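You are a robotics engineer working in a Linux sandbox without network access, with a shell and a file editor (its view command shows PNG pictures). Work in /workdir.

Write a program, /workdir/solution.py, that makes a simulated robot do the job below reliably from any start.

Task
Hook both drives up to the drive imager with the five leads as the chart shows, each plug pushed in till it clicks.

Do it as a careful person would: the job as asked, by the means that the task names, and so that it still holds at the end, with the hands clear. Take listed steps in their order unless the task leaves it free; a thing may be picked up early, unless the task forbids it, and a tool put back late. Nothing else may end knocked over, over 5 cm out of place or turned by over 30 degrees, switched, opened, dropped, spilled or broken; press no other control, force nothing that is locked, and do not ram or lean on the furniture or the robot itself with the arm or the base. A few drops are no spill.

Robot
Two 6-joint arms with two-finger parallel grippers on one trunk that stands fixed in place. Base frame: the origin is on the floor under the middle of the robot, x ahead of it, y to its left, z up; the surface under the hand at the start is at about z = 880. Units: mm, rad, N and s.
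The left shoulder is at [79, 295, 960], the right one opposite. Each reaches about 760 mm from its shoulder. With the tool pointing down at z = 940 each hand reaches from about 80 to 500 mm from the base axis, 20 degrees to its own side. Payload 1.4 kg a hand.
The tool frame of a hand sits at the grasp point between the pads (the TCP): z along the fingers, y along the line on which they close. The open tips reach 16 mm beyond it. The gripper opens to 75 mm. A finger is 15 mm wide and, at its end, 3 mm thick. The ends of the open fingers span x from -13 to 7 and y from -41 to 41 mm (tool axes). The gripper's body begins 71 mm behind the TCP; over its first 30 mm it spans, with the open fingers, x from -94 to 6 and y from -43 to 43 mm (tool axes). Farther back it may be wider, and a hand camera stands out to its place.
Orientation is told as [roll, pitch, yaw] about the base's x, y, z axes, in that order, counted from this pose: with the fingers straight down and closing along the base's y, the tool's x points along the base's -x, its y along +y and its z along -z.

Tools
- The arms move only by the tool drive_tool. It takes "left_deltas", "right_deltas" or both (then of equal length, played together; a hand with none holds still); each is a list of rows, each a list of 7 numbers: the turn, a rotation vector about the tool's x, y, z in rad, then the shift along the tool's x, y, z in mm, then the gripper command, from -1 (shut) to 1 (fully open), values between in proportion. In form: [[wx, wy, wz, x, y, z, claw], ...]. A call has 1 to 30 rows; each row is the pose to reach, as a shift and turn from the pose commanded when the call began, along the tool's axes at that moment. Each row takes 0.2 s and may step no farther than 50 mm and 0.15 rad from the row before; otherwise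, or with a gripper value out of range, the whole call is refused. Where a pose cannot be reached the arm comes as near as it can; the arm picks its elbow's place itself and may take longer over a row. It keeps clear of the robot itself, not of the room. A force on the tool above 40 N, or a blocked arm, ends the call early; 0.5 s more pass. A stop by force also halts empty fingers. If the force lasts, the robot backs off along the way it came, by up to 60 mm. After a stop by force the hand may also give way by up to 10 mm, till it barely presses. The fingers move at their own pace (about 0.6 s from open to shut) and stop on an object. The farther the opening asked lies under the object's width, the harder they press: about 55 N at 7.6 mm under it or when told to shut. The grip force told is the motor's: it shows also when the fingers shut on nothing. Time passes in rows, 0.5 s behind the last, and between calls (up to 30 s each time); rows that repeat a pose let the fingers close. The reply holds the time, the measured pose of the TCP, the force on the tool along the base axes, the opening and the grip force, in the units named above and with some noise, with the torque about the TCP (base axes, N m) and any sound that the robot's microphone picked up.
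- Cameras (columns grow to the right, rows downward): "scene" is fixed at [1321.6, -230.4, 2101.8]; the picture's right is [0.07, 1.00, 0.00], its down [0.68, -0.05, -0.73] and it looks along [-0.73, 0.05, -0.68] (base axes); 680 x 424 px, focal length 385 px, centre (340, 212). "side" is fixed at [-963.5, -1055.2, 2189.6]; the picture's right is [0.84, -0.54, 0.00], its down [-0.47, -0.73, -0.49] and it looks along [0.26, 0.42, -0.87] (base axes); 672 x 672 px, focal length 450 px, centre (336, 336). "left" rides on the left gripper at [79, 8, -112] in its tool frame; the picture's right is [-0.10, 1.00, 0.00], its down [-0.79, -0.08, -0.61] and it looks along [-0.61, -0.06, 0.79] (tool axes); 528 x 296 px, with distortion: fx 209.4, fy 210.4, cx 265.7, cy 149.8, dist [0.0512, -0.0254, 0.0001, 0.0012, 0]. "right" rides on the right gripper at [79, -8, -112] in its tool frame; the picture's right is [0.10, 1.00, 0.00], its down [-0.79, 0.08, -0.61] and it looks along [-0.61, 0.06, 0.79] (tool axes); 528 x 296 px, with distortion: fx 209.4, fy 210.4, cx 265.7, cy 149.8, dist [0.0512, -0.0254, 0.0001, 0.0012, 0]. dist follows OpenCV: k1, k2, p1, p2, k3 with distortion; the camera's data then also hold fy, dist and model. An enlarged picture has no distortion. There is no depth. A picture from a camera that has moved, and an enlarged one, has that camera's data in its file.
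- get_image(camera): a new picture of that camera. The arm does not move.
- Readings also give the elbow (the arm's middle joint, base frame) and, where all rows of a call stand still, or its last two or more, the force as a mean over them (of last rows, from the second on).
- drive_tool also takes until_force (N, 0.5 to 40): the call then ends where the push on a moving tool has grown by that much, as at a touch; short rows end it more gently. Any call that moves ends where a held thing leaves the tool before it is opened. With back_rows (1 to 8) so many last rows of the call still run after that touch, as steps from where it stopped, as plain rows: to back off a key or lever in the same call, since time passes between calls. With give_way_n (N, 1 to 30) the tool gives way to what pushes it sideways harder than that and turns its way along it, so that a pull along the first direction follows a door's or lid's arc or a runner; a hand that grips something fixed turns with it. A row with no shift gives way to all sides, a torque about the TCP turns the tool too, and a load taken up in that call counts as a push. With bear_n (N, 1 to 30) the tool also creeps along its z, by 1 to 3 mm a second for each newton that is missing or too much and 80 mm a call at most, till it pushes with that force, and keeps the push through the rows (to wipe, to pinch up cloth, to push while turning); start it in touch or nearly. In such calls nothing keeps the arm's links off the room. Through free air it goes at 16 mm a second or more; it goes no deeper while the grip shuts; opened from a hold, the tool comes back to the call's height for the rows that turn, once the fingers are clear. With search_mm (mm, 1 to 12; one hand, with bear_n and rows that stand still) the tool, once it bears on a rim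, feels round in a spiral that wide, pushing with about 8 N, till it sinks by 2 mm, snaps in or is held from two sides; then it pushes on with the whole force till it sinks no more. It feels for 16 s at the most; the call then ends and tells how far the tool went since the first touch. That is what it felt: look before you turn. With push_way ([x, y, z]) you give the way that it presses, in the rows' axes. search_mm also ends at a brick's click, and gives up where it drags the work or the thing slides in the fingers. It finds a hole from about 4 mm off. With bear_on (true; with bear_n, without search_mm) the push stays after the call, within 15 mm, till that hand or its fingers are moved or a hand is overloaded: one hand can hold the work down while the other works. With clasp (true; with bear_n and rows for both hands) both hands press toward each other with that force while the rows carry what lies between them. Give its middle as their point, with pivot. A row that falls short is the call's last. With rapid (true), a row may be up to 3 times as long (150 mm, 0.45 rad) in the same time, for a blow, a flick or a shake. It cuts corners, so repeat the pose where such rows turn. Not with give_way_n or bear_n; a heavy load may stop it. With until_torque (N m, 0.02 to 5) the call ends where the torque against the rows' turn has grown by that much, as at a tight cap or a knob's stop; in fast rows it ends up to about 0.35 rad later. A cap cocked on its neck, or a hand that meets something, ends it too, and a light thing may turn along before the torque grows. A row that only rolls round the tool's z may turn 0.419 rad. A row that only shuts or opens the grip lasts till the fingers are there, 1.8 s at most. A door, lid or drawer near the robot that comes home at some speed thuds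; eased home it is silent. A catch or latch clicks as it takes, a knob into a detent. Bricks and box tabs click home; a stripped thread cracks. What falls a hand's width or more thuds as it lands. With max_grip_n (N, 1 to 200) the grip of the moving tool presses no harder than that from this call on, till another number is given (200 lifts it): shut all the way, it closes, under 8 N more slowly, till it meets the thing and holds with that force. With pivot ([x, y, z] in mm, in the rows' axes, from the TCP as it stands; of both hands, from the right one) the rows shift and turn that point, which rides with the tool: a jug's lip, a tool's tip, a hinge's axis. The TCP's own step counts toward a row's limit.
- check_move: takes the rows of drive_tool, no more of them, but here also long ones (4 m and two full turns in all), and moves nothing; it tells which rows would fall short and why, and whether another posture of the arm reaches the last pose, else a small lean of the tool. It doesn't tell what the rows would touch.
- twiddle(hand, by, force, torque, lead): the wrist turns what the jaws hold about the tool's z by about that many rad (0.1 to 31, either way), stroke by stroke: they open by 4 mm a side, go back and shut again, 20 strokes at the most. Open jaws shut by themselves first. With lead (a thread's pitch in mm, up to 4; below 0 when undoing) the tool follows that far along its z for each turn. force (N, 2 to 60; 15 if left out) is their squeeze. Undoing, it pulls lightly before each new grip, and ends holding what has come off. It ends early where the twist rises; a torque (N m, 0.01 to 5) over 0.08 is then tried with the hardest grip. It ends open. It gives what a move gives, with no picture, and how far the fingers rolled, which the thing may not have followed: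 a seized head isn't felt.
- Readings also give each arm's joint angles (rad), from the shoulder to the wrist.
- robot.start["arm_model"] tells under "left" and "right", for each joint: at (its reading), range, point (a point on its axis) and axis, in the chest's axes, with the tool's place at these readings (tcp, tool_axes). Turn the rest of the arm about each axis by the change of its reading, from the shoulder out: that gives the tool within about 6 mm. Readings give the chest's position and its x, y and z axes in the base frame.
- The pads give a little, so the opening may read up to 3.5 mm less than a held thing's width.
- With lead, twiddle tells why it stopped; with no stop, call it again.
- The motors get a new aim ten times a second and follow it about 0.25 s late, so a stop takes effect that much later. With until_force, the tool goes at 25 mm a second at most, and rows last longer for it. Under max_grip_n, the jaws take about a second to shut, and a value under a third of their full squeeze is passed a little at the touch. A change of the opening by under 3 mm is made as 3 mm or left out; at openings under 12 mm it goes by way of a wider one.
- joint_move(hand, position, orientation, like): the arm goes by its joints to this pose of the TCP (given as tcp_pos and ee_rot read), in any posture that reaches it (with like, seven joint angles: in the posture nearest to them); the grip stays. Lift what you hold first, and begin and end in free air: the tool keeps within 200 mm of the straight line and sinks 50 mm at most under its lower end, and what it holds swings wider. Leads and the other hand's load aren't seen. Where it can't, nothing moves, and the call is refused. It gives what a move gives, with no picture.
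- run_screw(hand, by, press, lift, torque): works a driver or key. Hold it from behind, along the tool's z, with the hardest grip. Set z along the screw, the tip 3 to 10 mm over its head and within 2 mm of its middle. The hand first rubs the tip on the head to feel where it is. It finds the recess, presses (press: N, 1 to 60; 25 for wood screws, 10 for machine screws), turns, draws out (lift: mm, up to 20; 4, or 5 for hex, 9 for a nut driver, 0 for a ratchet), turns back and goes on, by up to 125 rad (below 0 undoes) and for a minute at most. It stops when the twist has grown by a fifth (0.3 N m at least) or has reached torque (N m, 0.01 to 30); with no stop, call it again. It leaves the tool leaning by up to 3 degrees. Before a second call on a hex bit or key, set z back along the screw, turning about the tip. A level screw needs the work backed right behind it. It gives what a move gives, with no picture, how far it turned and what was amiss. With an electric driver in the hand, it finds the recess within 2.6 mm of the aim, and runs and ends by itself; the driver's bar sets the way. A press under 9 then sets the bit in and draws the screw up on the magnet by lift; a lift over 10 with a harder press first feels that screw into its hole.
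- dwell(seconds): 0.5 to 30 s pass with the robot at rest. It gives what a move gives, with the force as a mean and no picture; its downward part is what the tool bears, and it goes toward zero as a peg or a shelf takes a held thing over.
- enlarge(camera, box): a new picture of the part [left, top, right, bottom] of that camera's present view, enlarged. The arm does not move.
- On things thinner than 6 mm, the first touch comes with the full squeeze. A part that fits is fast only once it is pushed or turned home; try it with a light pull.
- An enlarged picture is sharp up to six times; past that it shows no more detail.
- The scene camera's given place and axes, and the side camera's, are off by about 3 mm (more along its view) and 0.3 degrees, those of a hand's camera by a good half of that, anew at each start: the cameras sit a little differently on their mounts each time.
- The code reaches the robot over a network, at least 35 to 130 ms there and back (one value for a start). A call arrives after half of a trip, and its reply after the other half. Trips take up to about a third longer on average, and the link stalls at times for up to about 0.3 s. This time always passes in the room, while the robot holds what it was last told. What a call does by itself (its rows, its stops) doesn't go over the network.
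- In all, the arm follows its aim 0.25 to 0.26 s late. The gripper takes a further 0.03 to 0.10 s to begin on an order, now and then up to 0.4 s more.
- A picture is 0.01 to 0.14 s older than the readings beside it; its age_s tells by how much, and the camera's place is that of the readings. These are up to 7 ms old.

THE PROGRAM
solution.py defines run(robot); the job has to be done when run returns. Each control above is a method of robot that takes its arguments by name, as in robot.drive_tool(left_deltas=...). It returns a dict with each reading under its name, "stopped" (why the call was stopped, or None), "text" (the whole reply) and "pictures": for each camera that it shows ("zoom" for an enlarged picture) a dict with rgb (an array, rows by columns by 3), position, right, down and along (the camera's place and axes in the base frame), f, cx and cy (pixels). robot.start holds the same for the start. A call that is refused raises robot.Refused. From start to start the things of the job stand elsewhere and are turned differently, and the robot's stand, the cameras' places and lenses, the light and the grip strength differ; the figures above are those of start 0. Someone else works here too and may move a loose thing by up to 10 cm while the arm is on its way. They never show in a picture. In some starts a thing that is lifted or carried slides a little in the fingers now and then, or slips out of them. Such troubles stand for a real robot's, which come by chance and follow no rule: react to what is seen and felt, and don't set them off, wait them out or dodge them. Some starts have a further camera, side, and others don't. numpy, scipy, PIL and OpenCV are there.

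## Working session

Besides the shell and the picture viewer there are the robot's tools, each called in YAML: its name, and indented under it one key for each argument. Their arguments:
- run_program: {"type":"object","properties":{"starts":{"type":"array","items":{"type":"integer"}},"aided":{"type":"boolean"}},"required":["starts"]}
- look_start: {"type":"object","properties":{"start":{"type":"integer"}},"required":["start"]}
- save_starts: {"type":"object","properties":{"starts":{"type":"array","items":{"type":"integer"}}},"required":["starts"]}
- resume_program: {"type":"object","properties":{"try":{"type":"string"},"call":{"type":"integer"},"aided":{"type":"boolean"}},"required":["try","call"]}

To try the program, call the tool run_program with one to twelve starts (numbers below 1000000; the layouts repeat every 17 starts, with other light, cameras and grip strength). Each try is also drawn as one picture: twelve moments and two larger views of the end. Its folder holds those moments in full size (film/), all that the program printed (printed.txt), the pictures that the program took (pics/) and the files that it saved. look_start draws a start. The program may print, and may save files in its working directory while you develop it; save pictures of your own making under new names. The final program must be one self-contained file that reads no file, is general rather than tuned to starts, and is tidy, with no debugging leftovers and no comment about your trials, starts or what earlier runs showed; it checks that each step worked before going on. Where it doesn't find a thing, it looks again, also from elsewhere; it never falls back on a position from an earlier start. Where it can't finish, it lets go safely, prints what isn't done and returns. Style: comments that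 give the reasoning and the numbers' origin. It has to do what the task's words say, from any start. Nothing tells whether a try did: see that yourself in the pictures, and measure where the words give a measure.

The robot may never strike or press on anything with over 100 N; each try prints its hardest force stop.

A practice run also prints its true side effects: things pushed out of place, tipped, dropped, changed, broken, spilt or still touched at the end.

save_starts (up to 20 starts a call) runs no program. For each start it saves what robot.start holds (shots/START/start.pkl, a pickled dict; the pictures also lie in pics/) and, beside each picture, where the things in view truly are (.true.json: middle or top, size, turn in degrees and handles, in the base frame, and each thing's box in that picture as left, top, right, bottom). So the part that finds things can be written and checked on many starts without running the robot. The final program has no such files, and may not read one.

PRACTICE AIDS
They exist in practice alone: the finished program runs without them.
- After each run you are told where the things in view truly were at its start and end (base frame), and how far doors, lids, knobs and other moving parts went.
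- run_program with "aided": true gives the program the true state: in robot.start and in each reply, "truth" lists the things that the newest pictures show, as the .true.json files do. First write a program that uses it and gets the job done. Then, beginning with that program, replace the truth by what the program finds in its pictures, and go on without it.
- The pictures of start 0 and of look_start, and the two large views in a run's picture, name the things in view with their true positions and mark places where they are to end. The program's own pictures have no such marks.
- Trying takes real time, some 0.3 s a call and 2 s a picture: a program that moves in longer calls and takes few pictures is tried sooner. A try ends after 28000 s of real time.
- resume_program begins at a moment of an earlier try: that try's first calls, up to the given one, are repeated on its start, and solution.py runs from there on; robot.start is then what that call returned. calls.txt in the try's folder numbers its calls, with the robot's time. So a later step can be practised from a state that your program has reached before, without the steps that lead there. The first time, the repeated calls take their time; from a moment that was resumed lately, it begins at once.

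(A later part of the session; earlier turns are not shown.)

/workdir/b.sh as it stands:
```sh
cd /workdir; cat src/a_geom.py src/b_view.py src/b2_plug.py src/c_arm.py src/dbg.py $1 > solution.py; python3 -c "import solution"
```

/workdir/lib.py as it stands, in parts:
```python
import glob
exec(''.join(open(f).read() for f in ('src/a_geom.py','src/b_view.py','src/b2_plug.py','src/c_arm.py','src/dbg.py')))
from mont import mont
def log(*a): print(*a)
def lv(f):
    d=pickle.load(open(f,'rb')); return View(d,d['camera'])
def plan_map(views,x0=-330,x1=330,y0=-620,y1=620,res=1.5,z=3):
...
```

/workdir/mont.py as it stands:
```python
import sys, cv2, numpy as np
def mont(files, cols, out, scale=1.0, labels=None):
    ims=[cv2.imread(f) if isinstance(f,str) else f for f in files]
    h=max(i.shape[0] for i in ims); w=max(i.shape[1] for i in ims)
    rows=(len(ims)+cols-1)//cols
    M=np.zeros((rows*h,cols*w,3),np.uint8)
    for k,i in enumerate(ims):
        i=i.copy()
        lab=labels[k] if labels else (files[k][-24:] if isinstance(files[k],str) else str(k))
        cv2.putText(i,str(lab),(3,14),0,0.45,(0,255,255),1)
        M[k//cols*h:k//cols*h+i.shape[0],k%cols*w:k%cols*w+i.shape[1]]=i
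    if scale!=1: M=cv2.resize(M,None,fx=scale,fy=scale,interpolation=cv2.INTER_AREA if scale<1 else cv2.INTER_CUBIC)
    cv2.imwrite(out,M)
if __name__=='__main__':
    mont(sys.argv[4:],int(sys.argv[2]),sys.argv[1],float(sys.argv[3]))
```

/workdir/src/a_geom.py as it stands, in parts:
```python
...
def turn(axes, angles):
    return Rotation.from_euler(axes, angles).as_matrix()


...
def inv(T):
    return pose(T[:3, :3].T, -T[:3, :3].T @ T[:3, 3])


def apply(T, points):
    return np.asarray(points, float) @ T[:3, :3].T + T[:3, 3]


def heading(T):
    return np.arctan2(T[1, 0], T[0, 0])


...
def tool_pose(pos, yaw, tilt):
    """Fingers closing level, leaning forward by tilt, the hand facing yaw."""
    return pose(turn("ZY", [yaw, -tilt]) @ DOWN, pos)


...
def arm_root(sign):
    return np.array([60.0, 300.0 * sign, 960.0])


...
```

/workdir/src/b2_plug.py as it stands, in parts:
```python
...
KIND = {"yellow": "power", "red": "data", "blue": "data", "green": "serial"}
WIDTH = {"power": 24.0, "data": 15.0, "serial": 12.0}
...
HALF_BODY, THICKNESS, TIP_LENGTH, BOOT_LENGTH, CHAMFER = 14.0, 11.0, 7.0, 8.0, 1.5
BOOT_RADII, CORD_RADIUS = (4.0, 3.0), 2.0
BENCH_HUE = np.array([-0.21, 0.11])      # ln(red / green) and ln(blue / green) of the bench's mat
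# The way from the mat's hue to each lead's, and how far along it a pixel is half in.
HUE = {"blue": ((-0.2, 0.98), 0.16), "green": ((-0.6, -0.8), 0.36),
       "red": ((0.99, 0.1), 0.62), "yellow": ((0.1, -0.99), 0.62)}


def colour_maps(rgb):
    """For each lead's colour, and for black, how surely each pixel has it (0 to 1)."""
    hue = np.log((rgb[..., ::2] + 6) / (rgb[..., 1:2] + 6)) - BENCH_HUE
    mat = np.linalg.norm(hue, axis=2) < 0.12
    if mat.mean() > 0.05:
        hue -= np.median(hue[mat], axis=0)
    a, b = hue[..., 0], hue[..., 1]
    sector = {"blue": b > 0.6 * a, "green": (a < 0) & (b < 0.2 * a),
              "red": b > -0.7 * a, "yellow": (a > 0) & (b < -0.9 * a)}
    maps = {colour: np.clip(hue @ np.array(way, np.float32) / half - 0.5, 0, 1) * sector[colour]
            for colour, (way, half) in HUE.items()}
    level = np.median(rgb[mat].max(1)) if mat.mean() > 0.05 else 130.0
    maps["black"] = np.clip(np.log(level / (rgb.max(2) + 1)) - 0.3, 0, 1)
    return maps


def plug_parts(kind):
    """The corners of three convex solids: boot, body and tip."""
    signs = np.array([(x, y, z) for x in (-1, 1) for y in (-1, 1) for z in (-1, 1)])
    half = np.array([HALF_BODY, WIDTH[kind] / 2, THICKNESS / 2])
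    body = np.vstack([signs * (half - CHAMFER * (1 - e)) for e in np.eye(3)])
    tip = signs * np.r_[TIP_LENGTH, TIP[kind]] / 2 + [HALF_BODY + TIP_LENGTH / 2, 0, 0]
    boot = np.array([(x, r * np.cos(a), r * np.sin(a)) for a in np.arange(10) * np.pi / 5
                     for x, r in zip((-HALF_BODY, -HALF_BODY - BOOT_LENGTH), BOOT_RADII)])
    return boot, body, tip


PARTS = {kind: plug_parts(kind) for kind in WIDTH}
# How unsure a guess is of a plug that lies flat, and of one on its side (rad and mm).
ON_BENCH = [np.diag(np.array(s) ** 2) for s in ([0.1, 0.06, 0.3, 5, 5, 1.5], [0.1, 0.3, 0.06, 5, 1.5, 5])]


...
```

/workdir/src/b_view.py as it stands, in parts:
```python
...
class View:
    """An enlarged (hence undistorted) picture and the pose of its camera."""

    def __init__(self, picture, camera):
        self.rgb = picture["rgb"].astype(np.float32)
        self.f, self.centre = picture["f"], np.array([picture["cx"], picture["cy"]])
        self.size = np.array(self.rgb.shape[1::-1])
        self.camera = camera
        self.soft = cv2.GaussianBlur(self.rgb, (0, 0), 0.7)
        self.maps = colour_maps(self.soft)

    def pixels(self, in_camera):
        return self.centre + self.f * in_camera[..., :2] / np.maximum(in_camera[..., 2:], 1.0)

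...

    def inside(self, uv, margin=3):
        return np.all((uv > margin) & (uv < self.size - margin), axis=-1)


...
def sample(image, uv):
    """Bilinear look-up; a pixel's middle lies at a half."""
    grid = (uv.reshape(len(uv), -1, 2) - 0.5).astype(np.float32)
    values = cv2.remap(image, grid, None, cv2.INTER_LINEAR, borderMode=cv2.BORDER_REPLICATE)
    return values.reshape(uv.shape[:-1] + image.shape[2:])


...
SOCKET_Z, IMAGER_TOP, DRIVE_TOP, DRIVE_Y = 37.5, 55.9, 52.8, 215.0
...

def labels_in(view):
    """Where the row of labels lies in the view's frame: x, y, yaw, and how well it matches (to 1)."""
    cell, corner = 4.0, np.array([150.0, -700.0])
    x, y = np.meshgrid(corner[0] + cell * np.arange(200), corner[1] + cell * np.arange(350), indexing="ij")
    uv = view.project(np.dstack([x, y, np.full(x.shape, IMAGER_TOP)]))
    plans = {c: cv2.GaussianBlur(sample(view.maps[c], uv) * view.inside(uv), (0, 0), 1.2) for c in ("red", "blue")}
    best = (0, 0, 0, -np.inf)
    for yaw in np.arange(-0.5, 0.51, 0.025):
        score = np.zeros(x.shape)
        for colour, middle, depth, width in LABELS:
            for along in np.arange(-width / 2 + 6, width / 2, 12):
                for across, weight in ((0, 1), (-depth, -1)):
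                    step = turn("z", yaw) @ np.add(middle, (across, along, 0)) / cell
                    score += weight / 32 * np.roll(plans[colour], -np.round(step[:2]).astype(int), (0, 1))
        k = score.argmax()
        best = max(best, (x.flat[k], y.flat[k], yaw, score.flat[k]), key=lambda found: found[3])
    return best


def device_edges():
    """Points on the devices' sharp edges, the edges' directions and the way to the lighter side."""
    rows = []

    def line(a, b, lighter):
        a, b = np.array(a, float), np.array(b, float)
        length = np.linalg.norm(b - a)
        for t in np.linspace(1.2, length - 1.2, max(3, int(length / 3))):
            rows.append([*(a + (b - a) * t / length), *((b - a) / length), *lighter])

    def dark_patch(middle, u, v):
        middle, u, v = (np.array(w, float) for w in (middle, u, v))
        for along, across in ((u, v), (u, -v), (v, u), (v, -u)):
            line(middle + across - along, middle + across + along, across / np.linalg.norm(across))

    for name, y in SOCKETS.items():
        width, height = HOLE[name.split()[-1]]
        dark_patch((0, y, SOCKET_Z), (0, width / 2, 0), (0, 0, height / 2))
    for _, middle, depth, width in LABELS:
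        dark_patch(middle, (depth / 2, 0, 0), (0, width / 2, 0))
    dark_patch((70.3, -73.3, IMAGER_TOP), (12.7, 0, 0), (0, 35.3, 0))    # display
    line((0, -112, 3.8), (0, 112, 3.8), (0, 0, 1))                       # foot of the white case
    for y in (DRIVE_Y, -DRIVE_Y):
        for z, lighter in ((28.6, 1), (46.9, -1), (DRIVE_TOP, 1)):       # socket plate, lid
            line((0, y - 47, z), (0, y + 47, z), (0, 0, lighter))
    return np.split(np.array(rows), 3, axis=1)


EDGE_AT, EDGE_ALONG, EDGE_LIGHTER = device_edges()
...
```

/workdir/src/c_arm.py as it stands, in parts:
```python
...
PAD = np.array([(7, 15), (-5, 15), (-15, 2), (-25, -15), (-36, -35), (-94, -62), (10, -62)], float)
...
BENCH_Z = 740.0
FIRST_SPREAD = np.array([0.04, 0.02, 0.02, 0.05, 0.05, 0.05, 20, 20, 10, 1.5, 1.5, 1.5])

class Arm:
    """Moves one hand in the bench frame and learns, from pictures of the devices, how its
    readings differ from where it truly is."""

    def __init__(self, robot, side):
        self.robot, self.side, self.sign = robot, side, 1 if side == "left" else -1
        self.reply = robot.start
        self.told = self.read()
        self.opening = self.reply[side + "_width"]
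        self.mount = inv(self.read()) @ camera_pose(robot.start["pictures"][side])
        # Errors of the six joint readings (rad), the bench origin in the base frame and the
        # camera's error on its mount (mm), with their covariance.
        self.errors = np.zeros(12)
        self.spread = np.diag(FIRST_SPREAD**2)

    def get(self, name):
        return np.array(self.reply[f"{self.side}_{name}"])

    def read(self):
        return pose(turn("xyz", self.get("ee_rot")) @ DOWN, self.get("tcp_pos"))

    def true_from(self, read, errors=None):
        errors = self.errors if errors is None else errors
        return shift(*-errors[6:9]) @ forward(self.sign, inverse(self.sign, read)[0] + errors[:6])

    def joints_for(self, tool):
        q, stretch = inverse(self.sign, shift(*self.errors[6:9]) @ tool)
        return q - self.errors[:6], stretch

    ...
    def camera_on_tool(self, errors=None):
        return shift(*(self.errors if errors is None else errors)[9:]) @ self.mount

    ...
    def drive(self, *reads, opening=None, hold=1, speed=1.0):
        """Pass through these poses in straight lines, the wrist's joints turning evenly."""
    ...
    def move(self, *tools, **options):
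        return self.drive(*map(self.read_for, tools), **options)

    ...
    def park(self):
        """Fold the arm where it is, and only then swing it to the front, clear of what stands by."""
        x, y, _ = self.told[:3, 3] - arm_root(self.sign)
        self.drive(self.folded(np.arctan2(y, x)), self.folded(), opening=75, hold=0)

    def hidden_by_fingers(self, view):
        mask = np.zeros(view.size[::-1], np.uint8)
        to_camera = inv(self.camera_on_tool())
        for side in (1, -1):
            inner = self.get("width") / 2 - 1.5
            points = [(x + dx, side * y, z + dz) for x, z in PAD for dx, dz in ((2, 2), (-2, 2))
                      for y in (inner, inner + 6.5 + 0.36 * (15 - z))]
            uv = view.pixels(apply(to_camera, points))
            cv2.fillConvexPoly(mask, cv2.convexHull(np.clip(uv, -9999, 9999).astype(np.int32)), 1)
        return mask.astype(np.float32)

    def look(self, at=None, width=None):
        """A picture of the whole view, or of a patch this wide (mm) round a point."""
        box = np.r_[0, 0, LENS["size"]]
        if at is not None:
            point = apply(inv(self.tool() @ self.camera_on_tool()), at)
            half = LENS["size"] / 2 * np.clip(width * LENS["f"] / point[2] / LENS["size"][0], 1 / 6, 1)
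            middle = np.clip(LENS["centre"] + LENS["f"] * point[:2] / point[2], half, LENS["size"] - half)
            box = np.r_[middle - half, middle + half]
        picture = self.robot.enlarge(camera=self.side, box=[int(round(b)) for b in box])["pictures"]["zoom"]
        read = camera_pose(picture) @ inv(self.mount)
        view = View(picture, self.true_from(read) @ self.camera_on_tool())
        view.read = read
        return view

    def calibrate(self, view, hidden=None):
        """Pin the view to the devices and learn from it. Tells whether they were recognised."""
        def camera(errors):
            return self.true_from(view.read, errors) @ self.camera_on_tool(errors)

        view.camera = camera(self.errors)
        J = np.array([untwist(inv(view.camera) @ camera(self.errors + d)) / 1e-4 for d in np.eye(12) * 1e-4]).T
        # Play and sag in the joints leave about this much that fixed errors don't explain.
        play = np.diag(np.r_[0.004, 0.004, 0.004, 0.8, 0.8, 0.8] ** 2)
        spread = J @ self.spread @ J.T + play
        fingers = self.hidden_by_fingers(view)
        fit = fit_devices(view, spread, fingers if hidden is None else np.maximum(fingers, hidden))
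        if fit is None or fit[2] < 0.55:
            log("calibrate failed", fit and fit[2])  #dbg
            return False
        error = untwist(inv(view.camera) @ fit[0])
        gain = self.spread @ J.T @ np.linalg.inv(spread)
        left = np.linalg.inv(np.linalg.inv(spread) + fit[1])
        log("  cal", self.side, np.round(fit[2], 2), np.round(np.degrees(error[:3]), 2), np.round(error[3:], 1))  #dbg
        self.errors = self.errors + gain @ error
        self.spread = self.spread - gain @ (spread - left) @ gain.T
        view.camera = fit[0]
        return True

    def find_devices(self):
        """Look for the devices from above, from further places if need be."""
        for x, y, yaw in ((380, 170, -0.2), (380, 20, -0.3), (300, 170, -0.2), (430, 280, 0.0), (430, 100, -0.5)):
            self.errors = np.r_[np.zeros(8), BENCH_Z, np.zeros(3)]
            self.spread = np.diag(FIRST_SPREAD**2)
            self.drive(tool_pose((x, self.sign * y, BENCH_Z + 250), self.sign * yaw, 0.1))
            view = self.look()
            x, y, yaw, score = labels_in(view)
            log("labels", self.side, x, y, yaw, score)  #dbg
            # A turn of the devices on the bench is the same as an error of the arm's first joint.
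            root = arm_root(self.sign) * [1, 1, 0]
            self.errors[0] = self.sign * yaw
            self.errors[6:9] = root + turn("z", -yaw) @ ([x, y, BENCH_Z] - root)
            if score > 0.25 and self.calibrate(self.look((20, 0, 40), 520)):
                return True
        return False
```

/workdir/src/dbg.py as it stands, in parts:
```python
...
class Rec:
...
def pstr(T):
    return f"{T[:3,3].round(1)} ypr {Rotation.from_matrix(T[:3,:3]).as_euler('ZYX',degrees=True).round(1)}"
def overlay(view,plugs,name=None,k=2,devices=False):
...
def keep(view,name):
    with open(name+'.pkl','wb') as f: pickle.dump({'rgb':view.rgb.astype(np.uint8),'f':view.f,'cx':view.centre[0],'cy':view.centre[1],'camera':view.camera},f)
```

```bash
cd /workdir && cat > t3.py <<'E'
exec(open('lib.py').read())
x,y=np.meshgrid(np.arange(-230,-10,5.),np.arange(-400,480,5.)); X=np.dstack([x,y,0*x])
for s in (0,3,5,8,9,10):
    for f in sorted(glob.glob(f'runs/013_start{s}/*.pkl')):
        v=lv(f); P=apply(inv(v.camera),X); uv=v.pixels(P); ok=v.inside(uv)&(P[...,1]/P[...,2]<0)&(P[...,2]>10)
        c=sample(v.soft,uv)[ok]; h=np.log((c[:,::2]+6)/(c[:,1:2]+6))
        print(s,f[-10:],v.rgb.shape,round(v.f),ok.sum(),np.median(c,0),np.median(h,0),np.percentile(h,[10,90],axis=0).ravel())
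E
python3 t3.py; cat runs/013_start5/log.txt; ls runs/013_start5 runs/013_start5/pics; head -c 1500 runs/013_start5/printed.txt
```

```text
0 /left0.pkl (296, 528, 3) 208 6061 [ 84.19 104.23 119.91] [-0.21  0.14] [-0.23  0.12 -0.19  0.15]
0 /left1.pkl (296, 528, 3) 208 2387 [ 89.17 110.25 126.66] [-0.21  0.14] [-0.23  0.09 -0.14  0.15]
0 /left2.pkl (296, 528, 3) 208 1025 [ 82.58 102.95 118.26] [-0.21  0.14] [-0.23  0.01  0.05  0.15]
0 right0.pkl (296, 528, 3) 208 5654 [ 72.14  89.39 101.13] [-0.21  0.12] [-0.22  0.1  -0.18  0.13]
0 right1.pkl (296, 528, 3) 208 1921 [ 85.14 105.07 118.88] [-0.21  0.12] [-0.22  0.1  -0.19  0.13]
0 right2.pkl (296, 528, 3) 208 984 [ 73.74  91.39 103.91] [-0.21  0.12] [-0.22  0.11 -0.19  0.13]
3 /left0.pkl (296, 528, 3) 208 6113 [ 94.01 111.37 130.46] [-0.17  0.14] [-0.18  0.13 -0.16  0.15]
3 /left1.pkl (296, 528, 3) 208 2312 [ 90.51 107.69 125.89] [-0.17  0.14] [-0.19  0.13 -0.16  0.16]
3 /left2.pkl (296, 528, 3) 208 1046 [ 87.71 105.73 124.14] [-0.18  0.15] [-0.19  0.14 -0.16  0.16]
3 right0.pkl (296, 528, 3) 208 6046 [ 88.34 112.42 132.6 ] [-0.23  0.15] [-0.25  0.14 -0.22  0.16]
3 right1.pkl (296, 528, 3) 208 1895 [ 78.25 100.1  117.48] [-0.23  0.15] [-0.25  0.14 -0.22  0.16]
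3 right2.pkl (296, 528, 3) 208 1046 [ 75.49  97.55 115.02] [-0.24  0.15] [-0.26  0.14 -0.22  0.17]
5 /left0.pkl (296, 528, 3) 208 5525 [ 78.46  98.88 110.94] [-0.22  0.11] [-0.24  0.09 -0.2   0.13]
5 /left1.pkl (296, 528, 3) 208 2375 [ 76.26  96.07 108.13] [-0.23  0.12] [-0.25  0.09 -0.2   0.13]
5 /left2.pkl (296, 528, 3) 208 870 [ 75.16  95.41 107.62] [-0.22  0.11] [-0.26  0.09 -0.21  0.14]
5 right0.pkl (296, 528, 3) 208 5562 [ 90.43  98.65 104.59] [-0.09  0.06] [-0.1   0.03 -0.07  0.07]
5 right1.pkl (296, 528, 3) 208 2064 [ 89.03  96.96 102.7 ] [-0.09  0.05] [-0.1   0.03 -0.07  0.07]
5 right2.pkl (296, 528, 3) 208 994 [83.12 91.3  96.16] [-0.09  0.05] [-0.1   0.02 -0.06  0.07]
8 /left0.pkl (296, 528, 3) 208 5919 [102.71 124.71 132.21] [-0.19  0.06] [-0.2   0.04 -0.18  0.07]
8 /left1.pkl (296, 528, 3) 208 2397 [ 95.   115.74 122.79] [-0.19  0.06] [-0.2   0.04 -0.18  0.07]
8 /left2.pkl (296, 528, 3) 208 1068 [102.98 126.46 134.41] [-0.19  0.06] [-0.2   0.05 -0.18  0.07]
8 right0.pkl (296, 528, 3) 208 5268 [ 88.22 110.28 119.76] [-0.21  0.08] [-0.23  0.06 -0.2   0.09]
8 right1.pkl (296, 528, 3) 208 2061 [ 91.37 114.26 123.26] [-0.21  0.07] [-0.23  0.06 -0.2   0.08]
8 right2.pkl (296, 528, 3) 208 959 [ 89.62 113.19 122.22] [-0.22  0.07] [-0.23  0.06 -0.21  0.08]
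9 /left0.pkl (296, 528, 3) 208 6189 [109.89 136.73 151.32] [-0.21  0.1 ] [-0.23  0.08 -0.19  0.11]
9 /left1.pkl (296, 528, 3) 208 2395 [117.61 146.27 161.29] [-0.21  0.1 ] [-0.23  0.09 -0.19  0.11]
9 /left2.pkl (296, 528, 3) 208 1102 [106.22 134.45 150.7 ] [-0.22  0.1 ] [-0.35  0.09 -0.2   0.11]
9 right0.pkl (296, 528, 3) 208 5396 [111.69 142.05 160.73] [-0.23  0.12] [-0.26  0.1  -0.21  0.13]
9 right1.pkl (296, 528, 3) 208 2047 [109.99 140.88 158.82] [-0.24  0.11] [-0.26  0.09 -0.22  0.13]
9 right2.pkl (296, 528, 3) 208 1015 [ 97.15 127.55 143.85] [-0.25  0.12] [-0.28  0.1  -0.23  0.13]
10 /left0.pkl (296, 528, 3) 208 6313 [122.53 146.44 160.36] [-0.18  0.09] [-0.19  0.08 -0.16  0.1 ]
10 /left1.pkl (296, 528, 3) 208 2400 [109.05 131.55 145.27] [-0.18  0.1 ] [-0.19  0.08 -0.17  0.11]
10 /left2.pkl (296, 528, 3) 208 999 [124.51 150.68 166.35] [-0.18  0.09] [-0.19  0.08 -0.17  0.11]
10 right0.pkl (296, 528, 3) 208 5801 [111.05 137.58 156.98] [-0.21  0.13] [-0.22  0.12 -0.2   0.14]
10 right1.pkl (296, 528, 3) 208 2040 [ 90.16 113.42 131.01] [-0.22  0.13] [-0.23  0.13 -0.21  0.14]
10 right2.pkl (296, 528, 3) 208 988 [ 98.02 123.9  141.1 ] [-0.22  0.13] [-0.23  0.12 -0.21  0.14]
labels left 510.0 -40.0 0.15000000000000058 0.2930483807106594
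  cal left 0.9 [ 1.61  4.97 -3.28] [-29.9   8.3   0.9]
left True [  0.13   0.     0.     0.03   0.03   0.08 457.24 -76.16 736.9   -0.04  -0.15  -0.07]
  cal left 0.85 [-0.26  0.3  -0.05] [-1.   8.7  6.8]
  cal left 0.92 [-0.02 -0.23 -0.03] [ 0.8 -1.5 -2.2]
  cal left 0.74 [0.48 0.59 1.18] [3.  0.6 7.2]
left [  0.    -0.02  -0.     0.05   0.02  -0.05 472.   -32.41 745.5    0.94  -1.58   0.66] rig in base [483.7 -45.8 746.6] ypr [ 2.1 -0.8 -3.3]
labels right 490.0 -44.0 -0.024999999999999578 0.3700919672039015
  cal right 0.99 [1.66 1.35 0.82] [-13.    4.5  -0.3]
right True [  0.02   0.     0.     0.02  -0.03  -0.01 474.46 -24.79 738.43  -0.04  -0.06  -0.03]
  cal right 0.97 [-0.06 -0.09 -0.05] [0.2 0.1 0.7]
  cal right 0.99 [-0.07  0.4   0.16] [ 1.  -0.7 -2.2]
  cal right 0.93 [ 0.32 -0.   -0.68] [-2.6 -0.9  0.7]
right [ -0.01  -0.02   0.02   0.03  -0.03  -0.04 472.76 -35.75 741.15   0.67   0.23  -0.12] rig in base [490.1 -31.3 744.8] ypr [-2.3 -2.2  0.4]
runs/013_start5:
calls.txt
film
film.png
left0.pkl
left1.pkl
left2.pkl
log.txt
pics
printed.txt
rec.jsonl
right0.pkl
right1.pkl
right2.pkl
solution.py

runs/013_start5/pics:
000_left.json
000_left.png
000_right.json
000_right.png
000_scene.json
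000_scene.png
000_side.json
000_side.png
005_zoom.json
005_zoom.png
006_zoom.json
006_zoom.png
009_zoom.json
009_zoom.png
011_zoom.json
011_zoom.png
013_zoom.json
013_zoom.png
017_zoom.json
017_zoom.png
018_zoom.json
018_zoom.png
021_zoom.json
021_zoom.png
023_zoom.json
023_zoom.png
025_zoom.json
025_zoom.png
```

```bash
cd /workdir && cat > t3.py <<'E'
exec(open('lib.py').read())
ims=[]
for s,n in ((5,'left0'),(5,'right0'),(8,'left0'),(3,'right0')):
    v=lv(f'runs/013_start{s}/{n}.pkl'); ims.append(v.rgb[:,:,::-1].astype(np.uint8))
    for c in HUE:
        m=ndimage.binary_erosion(v.maps[c]>0.5); m[150:]=0
        h=np.log((v.soft[m][:,::2]+6)/(v.soft[m][:,1:2]+6))
        print(s,n,c,m.sum(),np.median(h,0) if m.any() else '',np.median(v.soft[m],0) if m.any() else '')
mont(ims,2,'v/a.png',1.4)
E
python3 t3.py
```

```text
5 left0 blue 436 [-0.41  0.4 ] [ 42.75  68.51 103.24]
5 left0 green 300 [-0.66 -0.4 ] [43.64 90.9  59.23]
5 left0 red 394 [ 0.79 -0.06] [120.2   50.52  47.04]
5 left0 yellow 438 [ 0.16 -1.01] [169.6  143.59  45.88]
5 right0 blue 330 [-0.3   0.36] [43.03 61.01 93.15]
5 right0 green 369 [-0.55 -0.47] [45.86 87.14 52.93]
5 right0 red 1920 [ 0.98 -0.27] [107.77  40.14  29.14]
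5 right0 yellow 1755 [ 0.39 -0.51] [120.41  81.79  45.55]
8 left0 blue 451 [-0.42  0.37] [ 54.55  85.51 125.25]
8 left0 green 330 [-0.68 -0.45] [ 55.43 109.19  68.59]
8 left0 red 614 [ 0.83 -0.11] [106.59  45.3   43.24]
8 left0 yellow 527 [ 0.19 -1.07] [204.75 169.78  49.94]
3 right0 blue 432 [-0.43  0.44] [ 44.96  73.03 115.21]
3 right0 green 415 [-0.69 -0.34] [42.76 89.39 65.4 ]
3 right0 red 1639 [ 0.83 -0.18] [92.8  32.68 24.63]
3 right0 yellow 143 [ 0.31 -0.79] [102.45  71.94  30.32]
```

View /workdir/v/a.png

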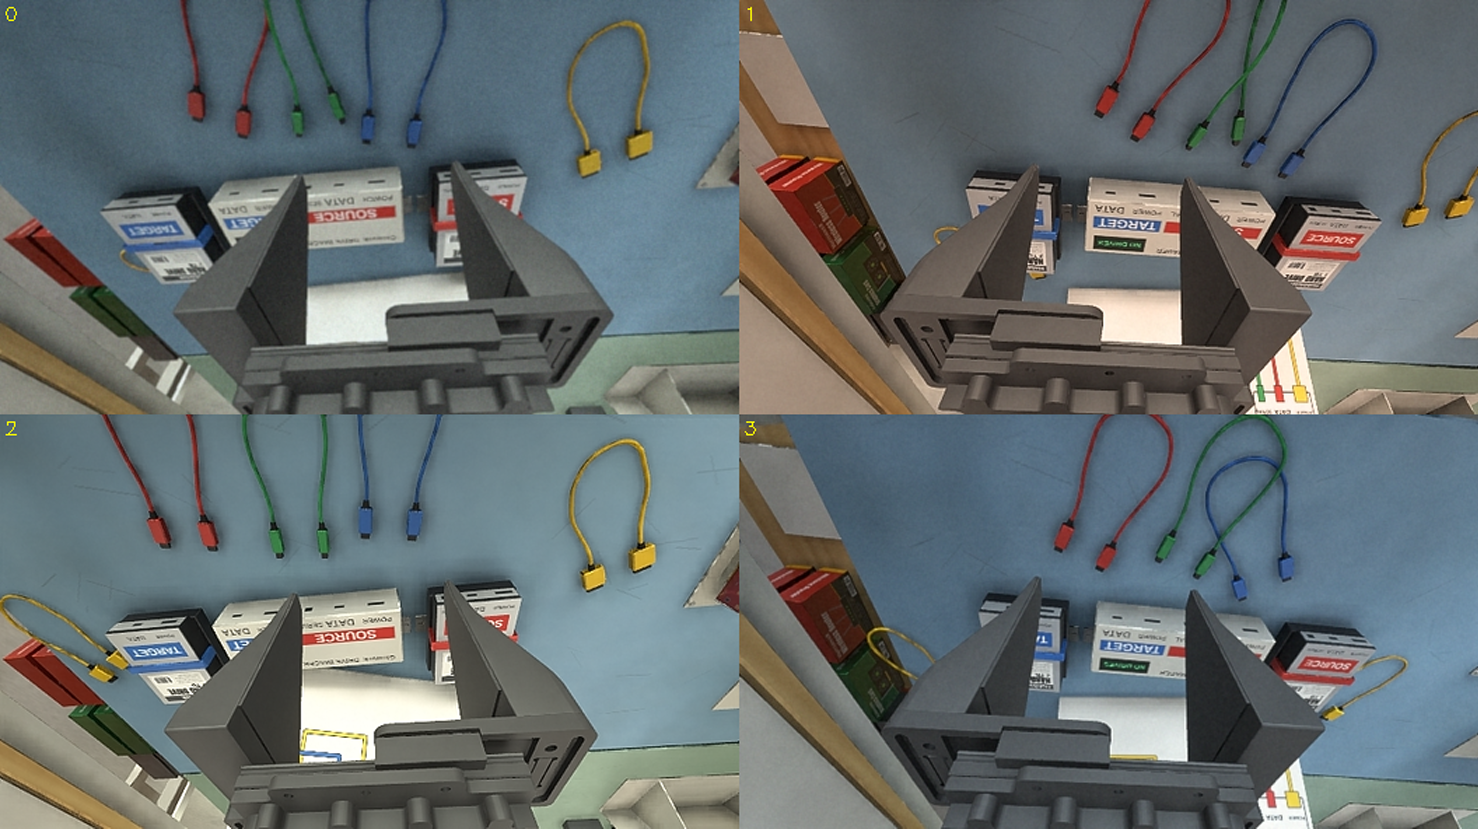

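```bash
cd /workdir && python3 - <<'E'
import re
s=open('src/b2_plug.py').read()
old=s[s.index('BENCH_HUE ='):s.index('def plug_parts')]
new='''# The way from the mat's hue to each lead's, and how far along it a pixel is half in.
HUE = {"blue": ((-0.2, 0.98), 0.16), "green": ((-0.6, -0.8), 0.36),
       "red": ((0.99, 0.1), 0.62), "yellow": ((0.1, -0.99), 0.62)}


def hue_of(rgb):
    """ln(red / green) and ln(blue / green): shade doesn't change them, a colour cast only adds to them."""
    return np.log((rgb[..., ::2] + 6.0) / (rgb[..., 1:2] + 6.0))


def mat_hue(rgb):
    """The hue that this camera gives the blue mat, which fills most of the picture's upper third."""
    hue = hue_of(rgb[:len(rgb) // 3]).reshape(-1, 2)
    middle = np.array([-0.19, 0.10])
    for radius in (0.2, 0.1, 0.05):
        near = np.linalg.norm(hue - middle, axis=1) < radius
        middle = np.median(hue[near], axis=0) if near.any() else middle
    return middle.astype(np.float32)


def colour_maps(rgb, mat):
    """How surely (0 to 1) each pixel has each lead's colour, is black, or shows the mat."""
    hue = hue_of(rgb) - mat
    a, b = hue[..., 0], hue[..., 1]
    sector = {"blue": b > 0.6 * a, "green": (a < 0) & (b < 0.2 * a),
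              "red": b > -0.7 * a, "yellow": (a > 0) & (b < -0.9 * a)}
    maps = {colour: np.clip(hue @ np.array(way, np.float32) / half - 0.5, 0, 1) * sector[colour]
            for colour, (way, half) in HUE.items()}
    maps["mat"] = np.clip(2 - np.hypot(a, b) / 0.06, 0, 1)
    bare = maps["mat"] > 0.5
    level = np.median(rgb[bare].max(1)) if bare.mean() > 0.05 else 130.0
    maps["black"] = np.clip(np.log(level / (rgb.max(2) + 1)) - 0.3, 0, 1).astype(np.float32)
    return maps


'''
s=s.replace(old,new); open('src/b2_plug.py','w').write(s)
s=open('src/b_view.py').read()
s=s.replace('def __init__(self, picture, camera):','def __init__(self, picture, camera, mat=None):')
s=s.replace('self.maps = colour_maps(self.soft)','self.mat = mat_hue(self.soft) if mat is None else mat\n        self.maps = colour_maps(self.soft, self.mat)')
s=s.replace('''    def inside(self''','''    def covered_by(self, solids):
        """A mask of the pixels that these convex solids (their corners) fill."""
        mask = np.zeros(self.size[::-1], np.uint8)
        for corners in solids:
            points = apply(inv(self.camera), corners)
            if points[:, 2].max() > 1:
                uv = np.clip(self.pixels(points), -9999, 9999).astype(np.int32)
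                cv2.fillConvexPoly(mask, cv2.convexHull(uv), 1)
        return mask.astype(np.float32)

    def inside(self''')
open('src/b_view.py','w').write(s)
E
cat > t3.py <<'E'
exec(open('lib.py').read())
# side edges of the drive plates and tops, for the edge model
ims=[]
for s,n in ((0,'left2'),(3,'right2'),(8,'left2'),(9,'right2')):
    v=lv(f'runs/013_start{s}/{n}.pkl'); ims.append(overlay(v,[],k=1.5,devices=True))
mont(ims,2,'v/a.png',1)
E
python3 t3.py
```

```text
(no output)
```

View /workdir/v/a.png

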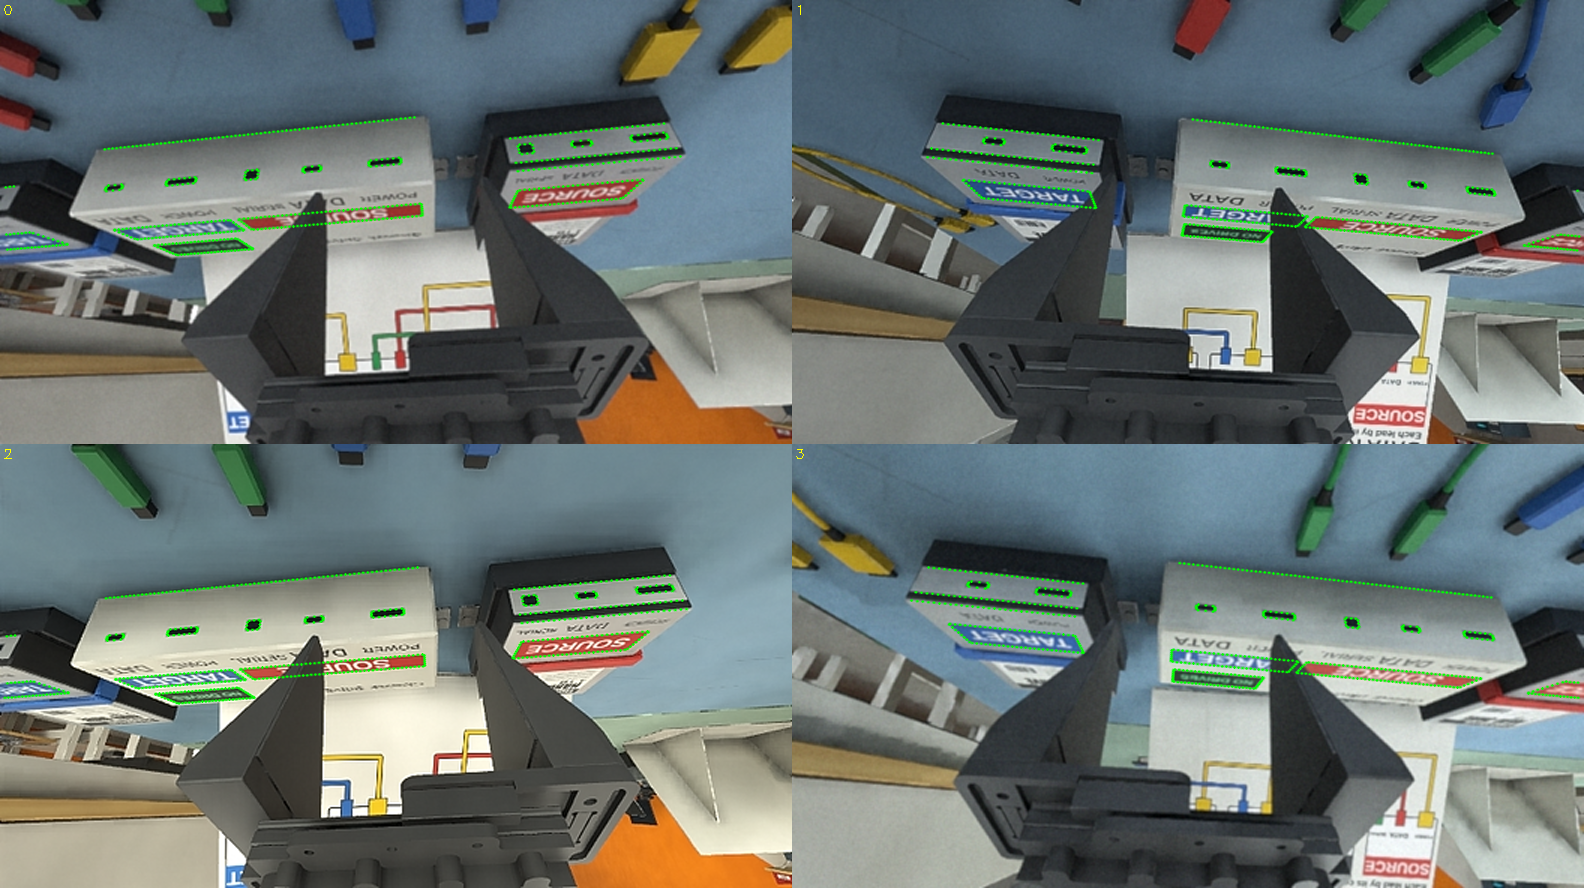

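```bash
cd /workdir && python3 - <<'E'
s=open('src/b_view.py').read()
s=s.replace('''            line((0, y - 47, z), (0, y + 47, z), (0, 0, lighter))
''','''            line((0, y - 47, z), (0, y + 47, z), (0, 0, lighter))
        for side in (1, -1):
            line((0, y + 49 * side, 30), (0, y + 49 * side, 46), (0, -side, 0))
''')
s=s.replace('''def labels_in(view):''','''def block(x, y, z):
    """The corners of a box with these three ranges."""
    return np.array([(a, b, c) for a in x for b in y for c in z], float)


# The imager, and the drives with their straps.
DEVICES = [block((0, 90), (-120, 120), (0, IMAGER_TOP))] + [
    solid + (0, y, 0) for y in (DRIVE_Y, -DRIVE_Y)
    for solid in (block((0, 147), (-51, 51), (0, DRIVE_TOP)), block((58, 77), (-58, 58), (0, 58)))]


def labels_in(view):''')
open('src/b_view.py','w').write(s)

s=open('src/c_arm.py').read()
old=s[s.index('    def hidden_by_fingers'):s.index('    def look(')]
new='''    def hidden_by_hand(self, view):
        """A mask of what the fingers and the gripper's body cover in this hand's picture."""
        inner = self.get("width") / 2 - 1.5
        fingers = [[(x + dx, side * y, z + 2) for x, z in PAD for dx in (2, -2)
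                    for y in (inner, inner + 6.5 + 0.36 * (15 - z))] for side in (1, -1)]
        tool = view.camera @ inv(self.camera_on_tool())
        return view.covered_by(apply(tool, solid) for solid in fingers + [block((-96, 8), (-60, 60), (-75, -62))])

'''
s=s.replace(old,new).replace('self.hidden_by_fingers(view)','self.hidden_by_hand(view)')
s=s.replace('''        view = View(picture, self.true_from(read) @ self.camera_on_tool())
''','''        view = View(picture, self.true_from(read) @ self.camera_on_tool(), self.mat)
''')
s=s.replace('''        self.spread = np.diag(FIRST_SPREAD**2)

    def get(''','''        self.spread = np.diag(FIRST_SPREAD**2)
        self.mat = None

    def get(''')
s=s.replace('''        view.camera = camera(self.errors)
''','''        view.camera = camera(self.errors)
        self.spread = self.spread + np.diag(DRIFT**2)
''')
s=s.replace('''

class Arm:''','''DRIFT = np.r_[np.full(3, 0.001), np.full(3, 0.002), np.full(3, 0.3), np.zeros(3)]   # from look to look


class Arm:''')
old=s[s.index('        for x, y, yaw in ((380'):]
new='''        for x, y, yaw in ((450, 170, 0.0), (450, 40, -0.3), (360, 170, 0.0), (480, 280, 0.0), (380, 20, -0.3)):
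            self.errors, self.mat = np.r_[np.zeros(8), BENCH_Z, np.zeros(3)], None
            self.spread = np.diag(FIRST_SPREAD**2)
            self.drive(tool_pose((x, self.sign * y, BENCH_Z + 250), self.sign * yaw, 0.0))
            view = self.look()
            x, y, yaw, score = labels_in(view)
            log("labels", self.side, x, y, yaw, score)  #dbg
            # A turn of the devices on the bench is the same as an error of the arm's first joint.
            root = arm_root(self.sign) * [1, 1, 0]
            self.errors[0], self.mat = self.sign * yaw, view.mat
            self.errors[6:9] = root + turn("z", -yaw) @ ([x, y, BENCH_Z] - root)
            if score > 0.25 and self.calibrate(self.look((20, 0, 40), 560)):
                # A single view tells turns from shifts only poorly: stay open to the next ones.
                self.spread += np.diag(FIRST_SPREAD**2) / 16
                return True
        return False

'''
s=s.replace(old,new)
open('src/c_arm.py','w').write(s)
E
cat > src/b3_plan.py <<'E'

# ---------------------------------------------------------------- what lies on the bench

CELL = 1.5
GRID = np.dstack(np.meshgrid(np.arange(-300, 290, CELL), np.arange(-500, 520, CELL), indexing="ij"))
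CORD_LENGTH, STRIDE = 300.0, 6.0


class Plan:
    """The bench from above, put together from the sharpest pictures of each place."""

    def __init__(self):
        self.views = []
        self.grain = np.full(GRID.shape[:2], 3.0, np.float32)     # mm a pixel; coarser counts as unseen
        self.maps = {name: np.zeros_like(self.grain) for name in (*HUE, "mat")}

    def add(self, view, hidden):
        hidden = cv2.dilate(np.maximum(hidden, view.covered_by(DEVICES)), np.ones((5, 5)))
        for name in self.maps:
            view.maps[name] *= 1 - hidden
        points = apply(inv(view.camera), np.insert(GRID, 2, CORD_RADIUS, axis=2))
        uv = view.pixels(points)
        grain = np.sqrt(np.maximum(points[..., 2], 0) ** 3 / view.camera[2, 3]) / view.f
        better = view.inside(uv) & (points[..., 2] > 20) & (sample(hidden, uv) < 0.5) & (grain < self.grain)
        self.grain[better] = grain[better]
        for name, plan in self.maps.items():
            plan[better] = sample(view.maps[name], uv)[better]
        self.views.append(view)

    @staticmethod
    def read(plan, points):
        cells = (np.asarray(points)[..., :2] - GRID[0, 0]) / CELL
        return ndimage.map_coordinates(plan, np.moveaxis(cells, -1, 0), order=1, mode="nearest")

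    def follow(self, colour, plug, length):
        """The cord from this plug's boot on, a point every STRIDE, as far as it can be seen."""
        ridge = np.where(self.grain < 3, cv2.GaussianBlur(self.maps[colour], (0, 0), 0.8) - 0.25, -0.05)
        paths = apply(plug, [[(-HALF_BODY - BOOT_LENGTH, 0, 0)]])[..., :2]
        ways, scores, bends = np.array([heading(plug) + np.pi]), np.zeros(1), np.linspace(-0.4, 0.4, 9)
        best = 0.0, paths[0]
        for _ in range(int(length / STRIDE)):
            ways = (ways[:, None] + bends).ravel()
            parent = np.repeat(np.arange(len(paths)), len(bends))
            step = STRIDE * np.c_[np.cos(ways), np.sin(ways)]
            ends = paths[parent, -1] + step
            scores = ((scores[:, None] - 2 * bends**2).ravel()
                      + (self.read(ridge, ends) + self.read(ridge, ends - step / 2)) / 2)
            order = np.argsort(-scores)
            _, first = np.unique(np.round(np.c_[ends / 2, ways / 0.15])[order], axis=0, return_index=True)
            keep = order[np.sort(first)[:300]]
            paths = np.append(paths[parent[keep]], ends[keep, None], axis=1)
            ways, scores = ways[keep], scores[keep]
            if scores[0] > best[0]:
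                best = scores[0], paths[0]
        return best[1]
E
sed -i 's#src/b2_plug.py#src/b2_plug.py src/b3_plan.py#' b.sh; sed -i "s#'src/b2_plug.py',#'src/b2_plug.py','src/b3_plan.py',#" lib.py
cat >> src/dbg.py <<'E'
def draw_plan(P,plugs=(),cords=(),name=None,marks=()):
    im=np.zeros(P.grain.shape+(3,),np.float32); im[P.grain<3]=40; im+=P.maps['mat'][...,None]*50
    for c,bgr in (('blue',(255,90,0)),('green',(0,220,0)),('red',(0,0,255)),('yellow',(0,220,220))):
        m=P.maps[c][...,None]; im=im*(1-m)+m*np.array(bgr)
    im=im[::-1,::-1].astype(np.uint8).copy()
    def px(p): return tuple(int(round(8*a)) for a in ((GRID[0,-1,1]-p[1])/CELL,(GRID[-1,0,0]-p[0])/CELL))
    for c,T,*sh in plugs:
        w=WIDTH[KIND[c]]/2; pts=[px(p) for p in apply(T,[(-14,-w,0),(14,-w,0),(24,0,0),(14,w,0),(-14,w,0)])]
        cv2.polylines(im,[np.array(pts)],True,(255,255,255) if abs(T[2,2])>0.8 else (255,0,255),1,cv2.LINE_AA,3)
        if sh: cv2.putText(im,'%d'%(100*sh[0]),tuple(a//8+4 for a in pts[2]),0,0.33,(255,255,255))
    for c in cords:
        for p in c: cv2.circle(im,px(p),8,(255,255,255),-1,cv2.LINE_AA,3)
    for p in marks: cv2.circle(im,px(p),40,(255,0,255),1,cv2.LINE_AA,3)
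    if name: cv2.imwrite(name,im)
    return im
E
cat > x1.py <<'E'
def run(robot):
    robot=Rec(robot)
    arms=[Arm(robot,'left'),Arm(robot,'right')]
    for A in arms: A.park()
    for A in arms:
        ok=A.find_devices(); log(A.side,ok,A.errors)
        s=A.sign
        for k,(p,yaw,t) in enumerate((((-40,s*100,120),0,0.4),((-190,s*130,250),0,-0.15),((-20,s*330,240),s*0.2,0.0))):
            G=tool_pose(p,yaw,t)
            while A.joints_for(G)[1]>500: G[0,3]-=10
            log(k,G[:3,3],A.joints_for(G))
            A.move(G); v=A.look(); A.calibrate(v); v.hidden=A.hidden_by_hand(v); keep(v,f'{A.side}{k}')
        log(A.side,A.errors,'rig in base',pstr(A.read()@inv(A.tool())))
        A.park()
E
python3 - <<'E'
s=open('/workdir/src/dbg.py').read()
s=s.replace("'camera':view.camera}","'camera':view.camera,'mat':view.mat,'hidden':getattr(view,'hidden',np.zeros(1)).astype(bool)}")
open('/workdir/src/dbg.py','w').write(s)
s=open('/workdir/lib.py').read()
s=s.replace("return View(d,d['camera'])","v=View(d,d['camera'],d.get('mat')); v.hidden=d.get('hidden',np.zeros(1)).astype(np.float32); return v")
open('/workdir/lib.py','w').write(s)
E
sh b.sh x1.py
```

```text
(no output)
```

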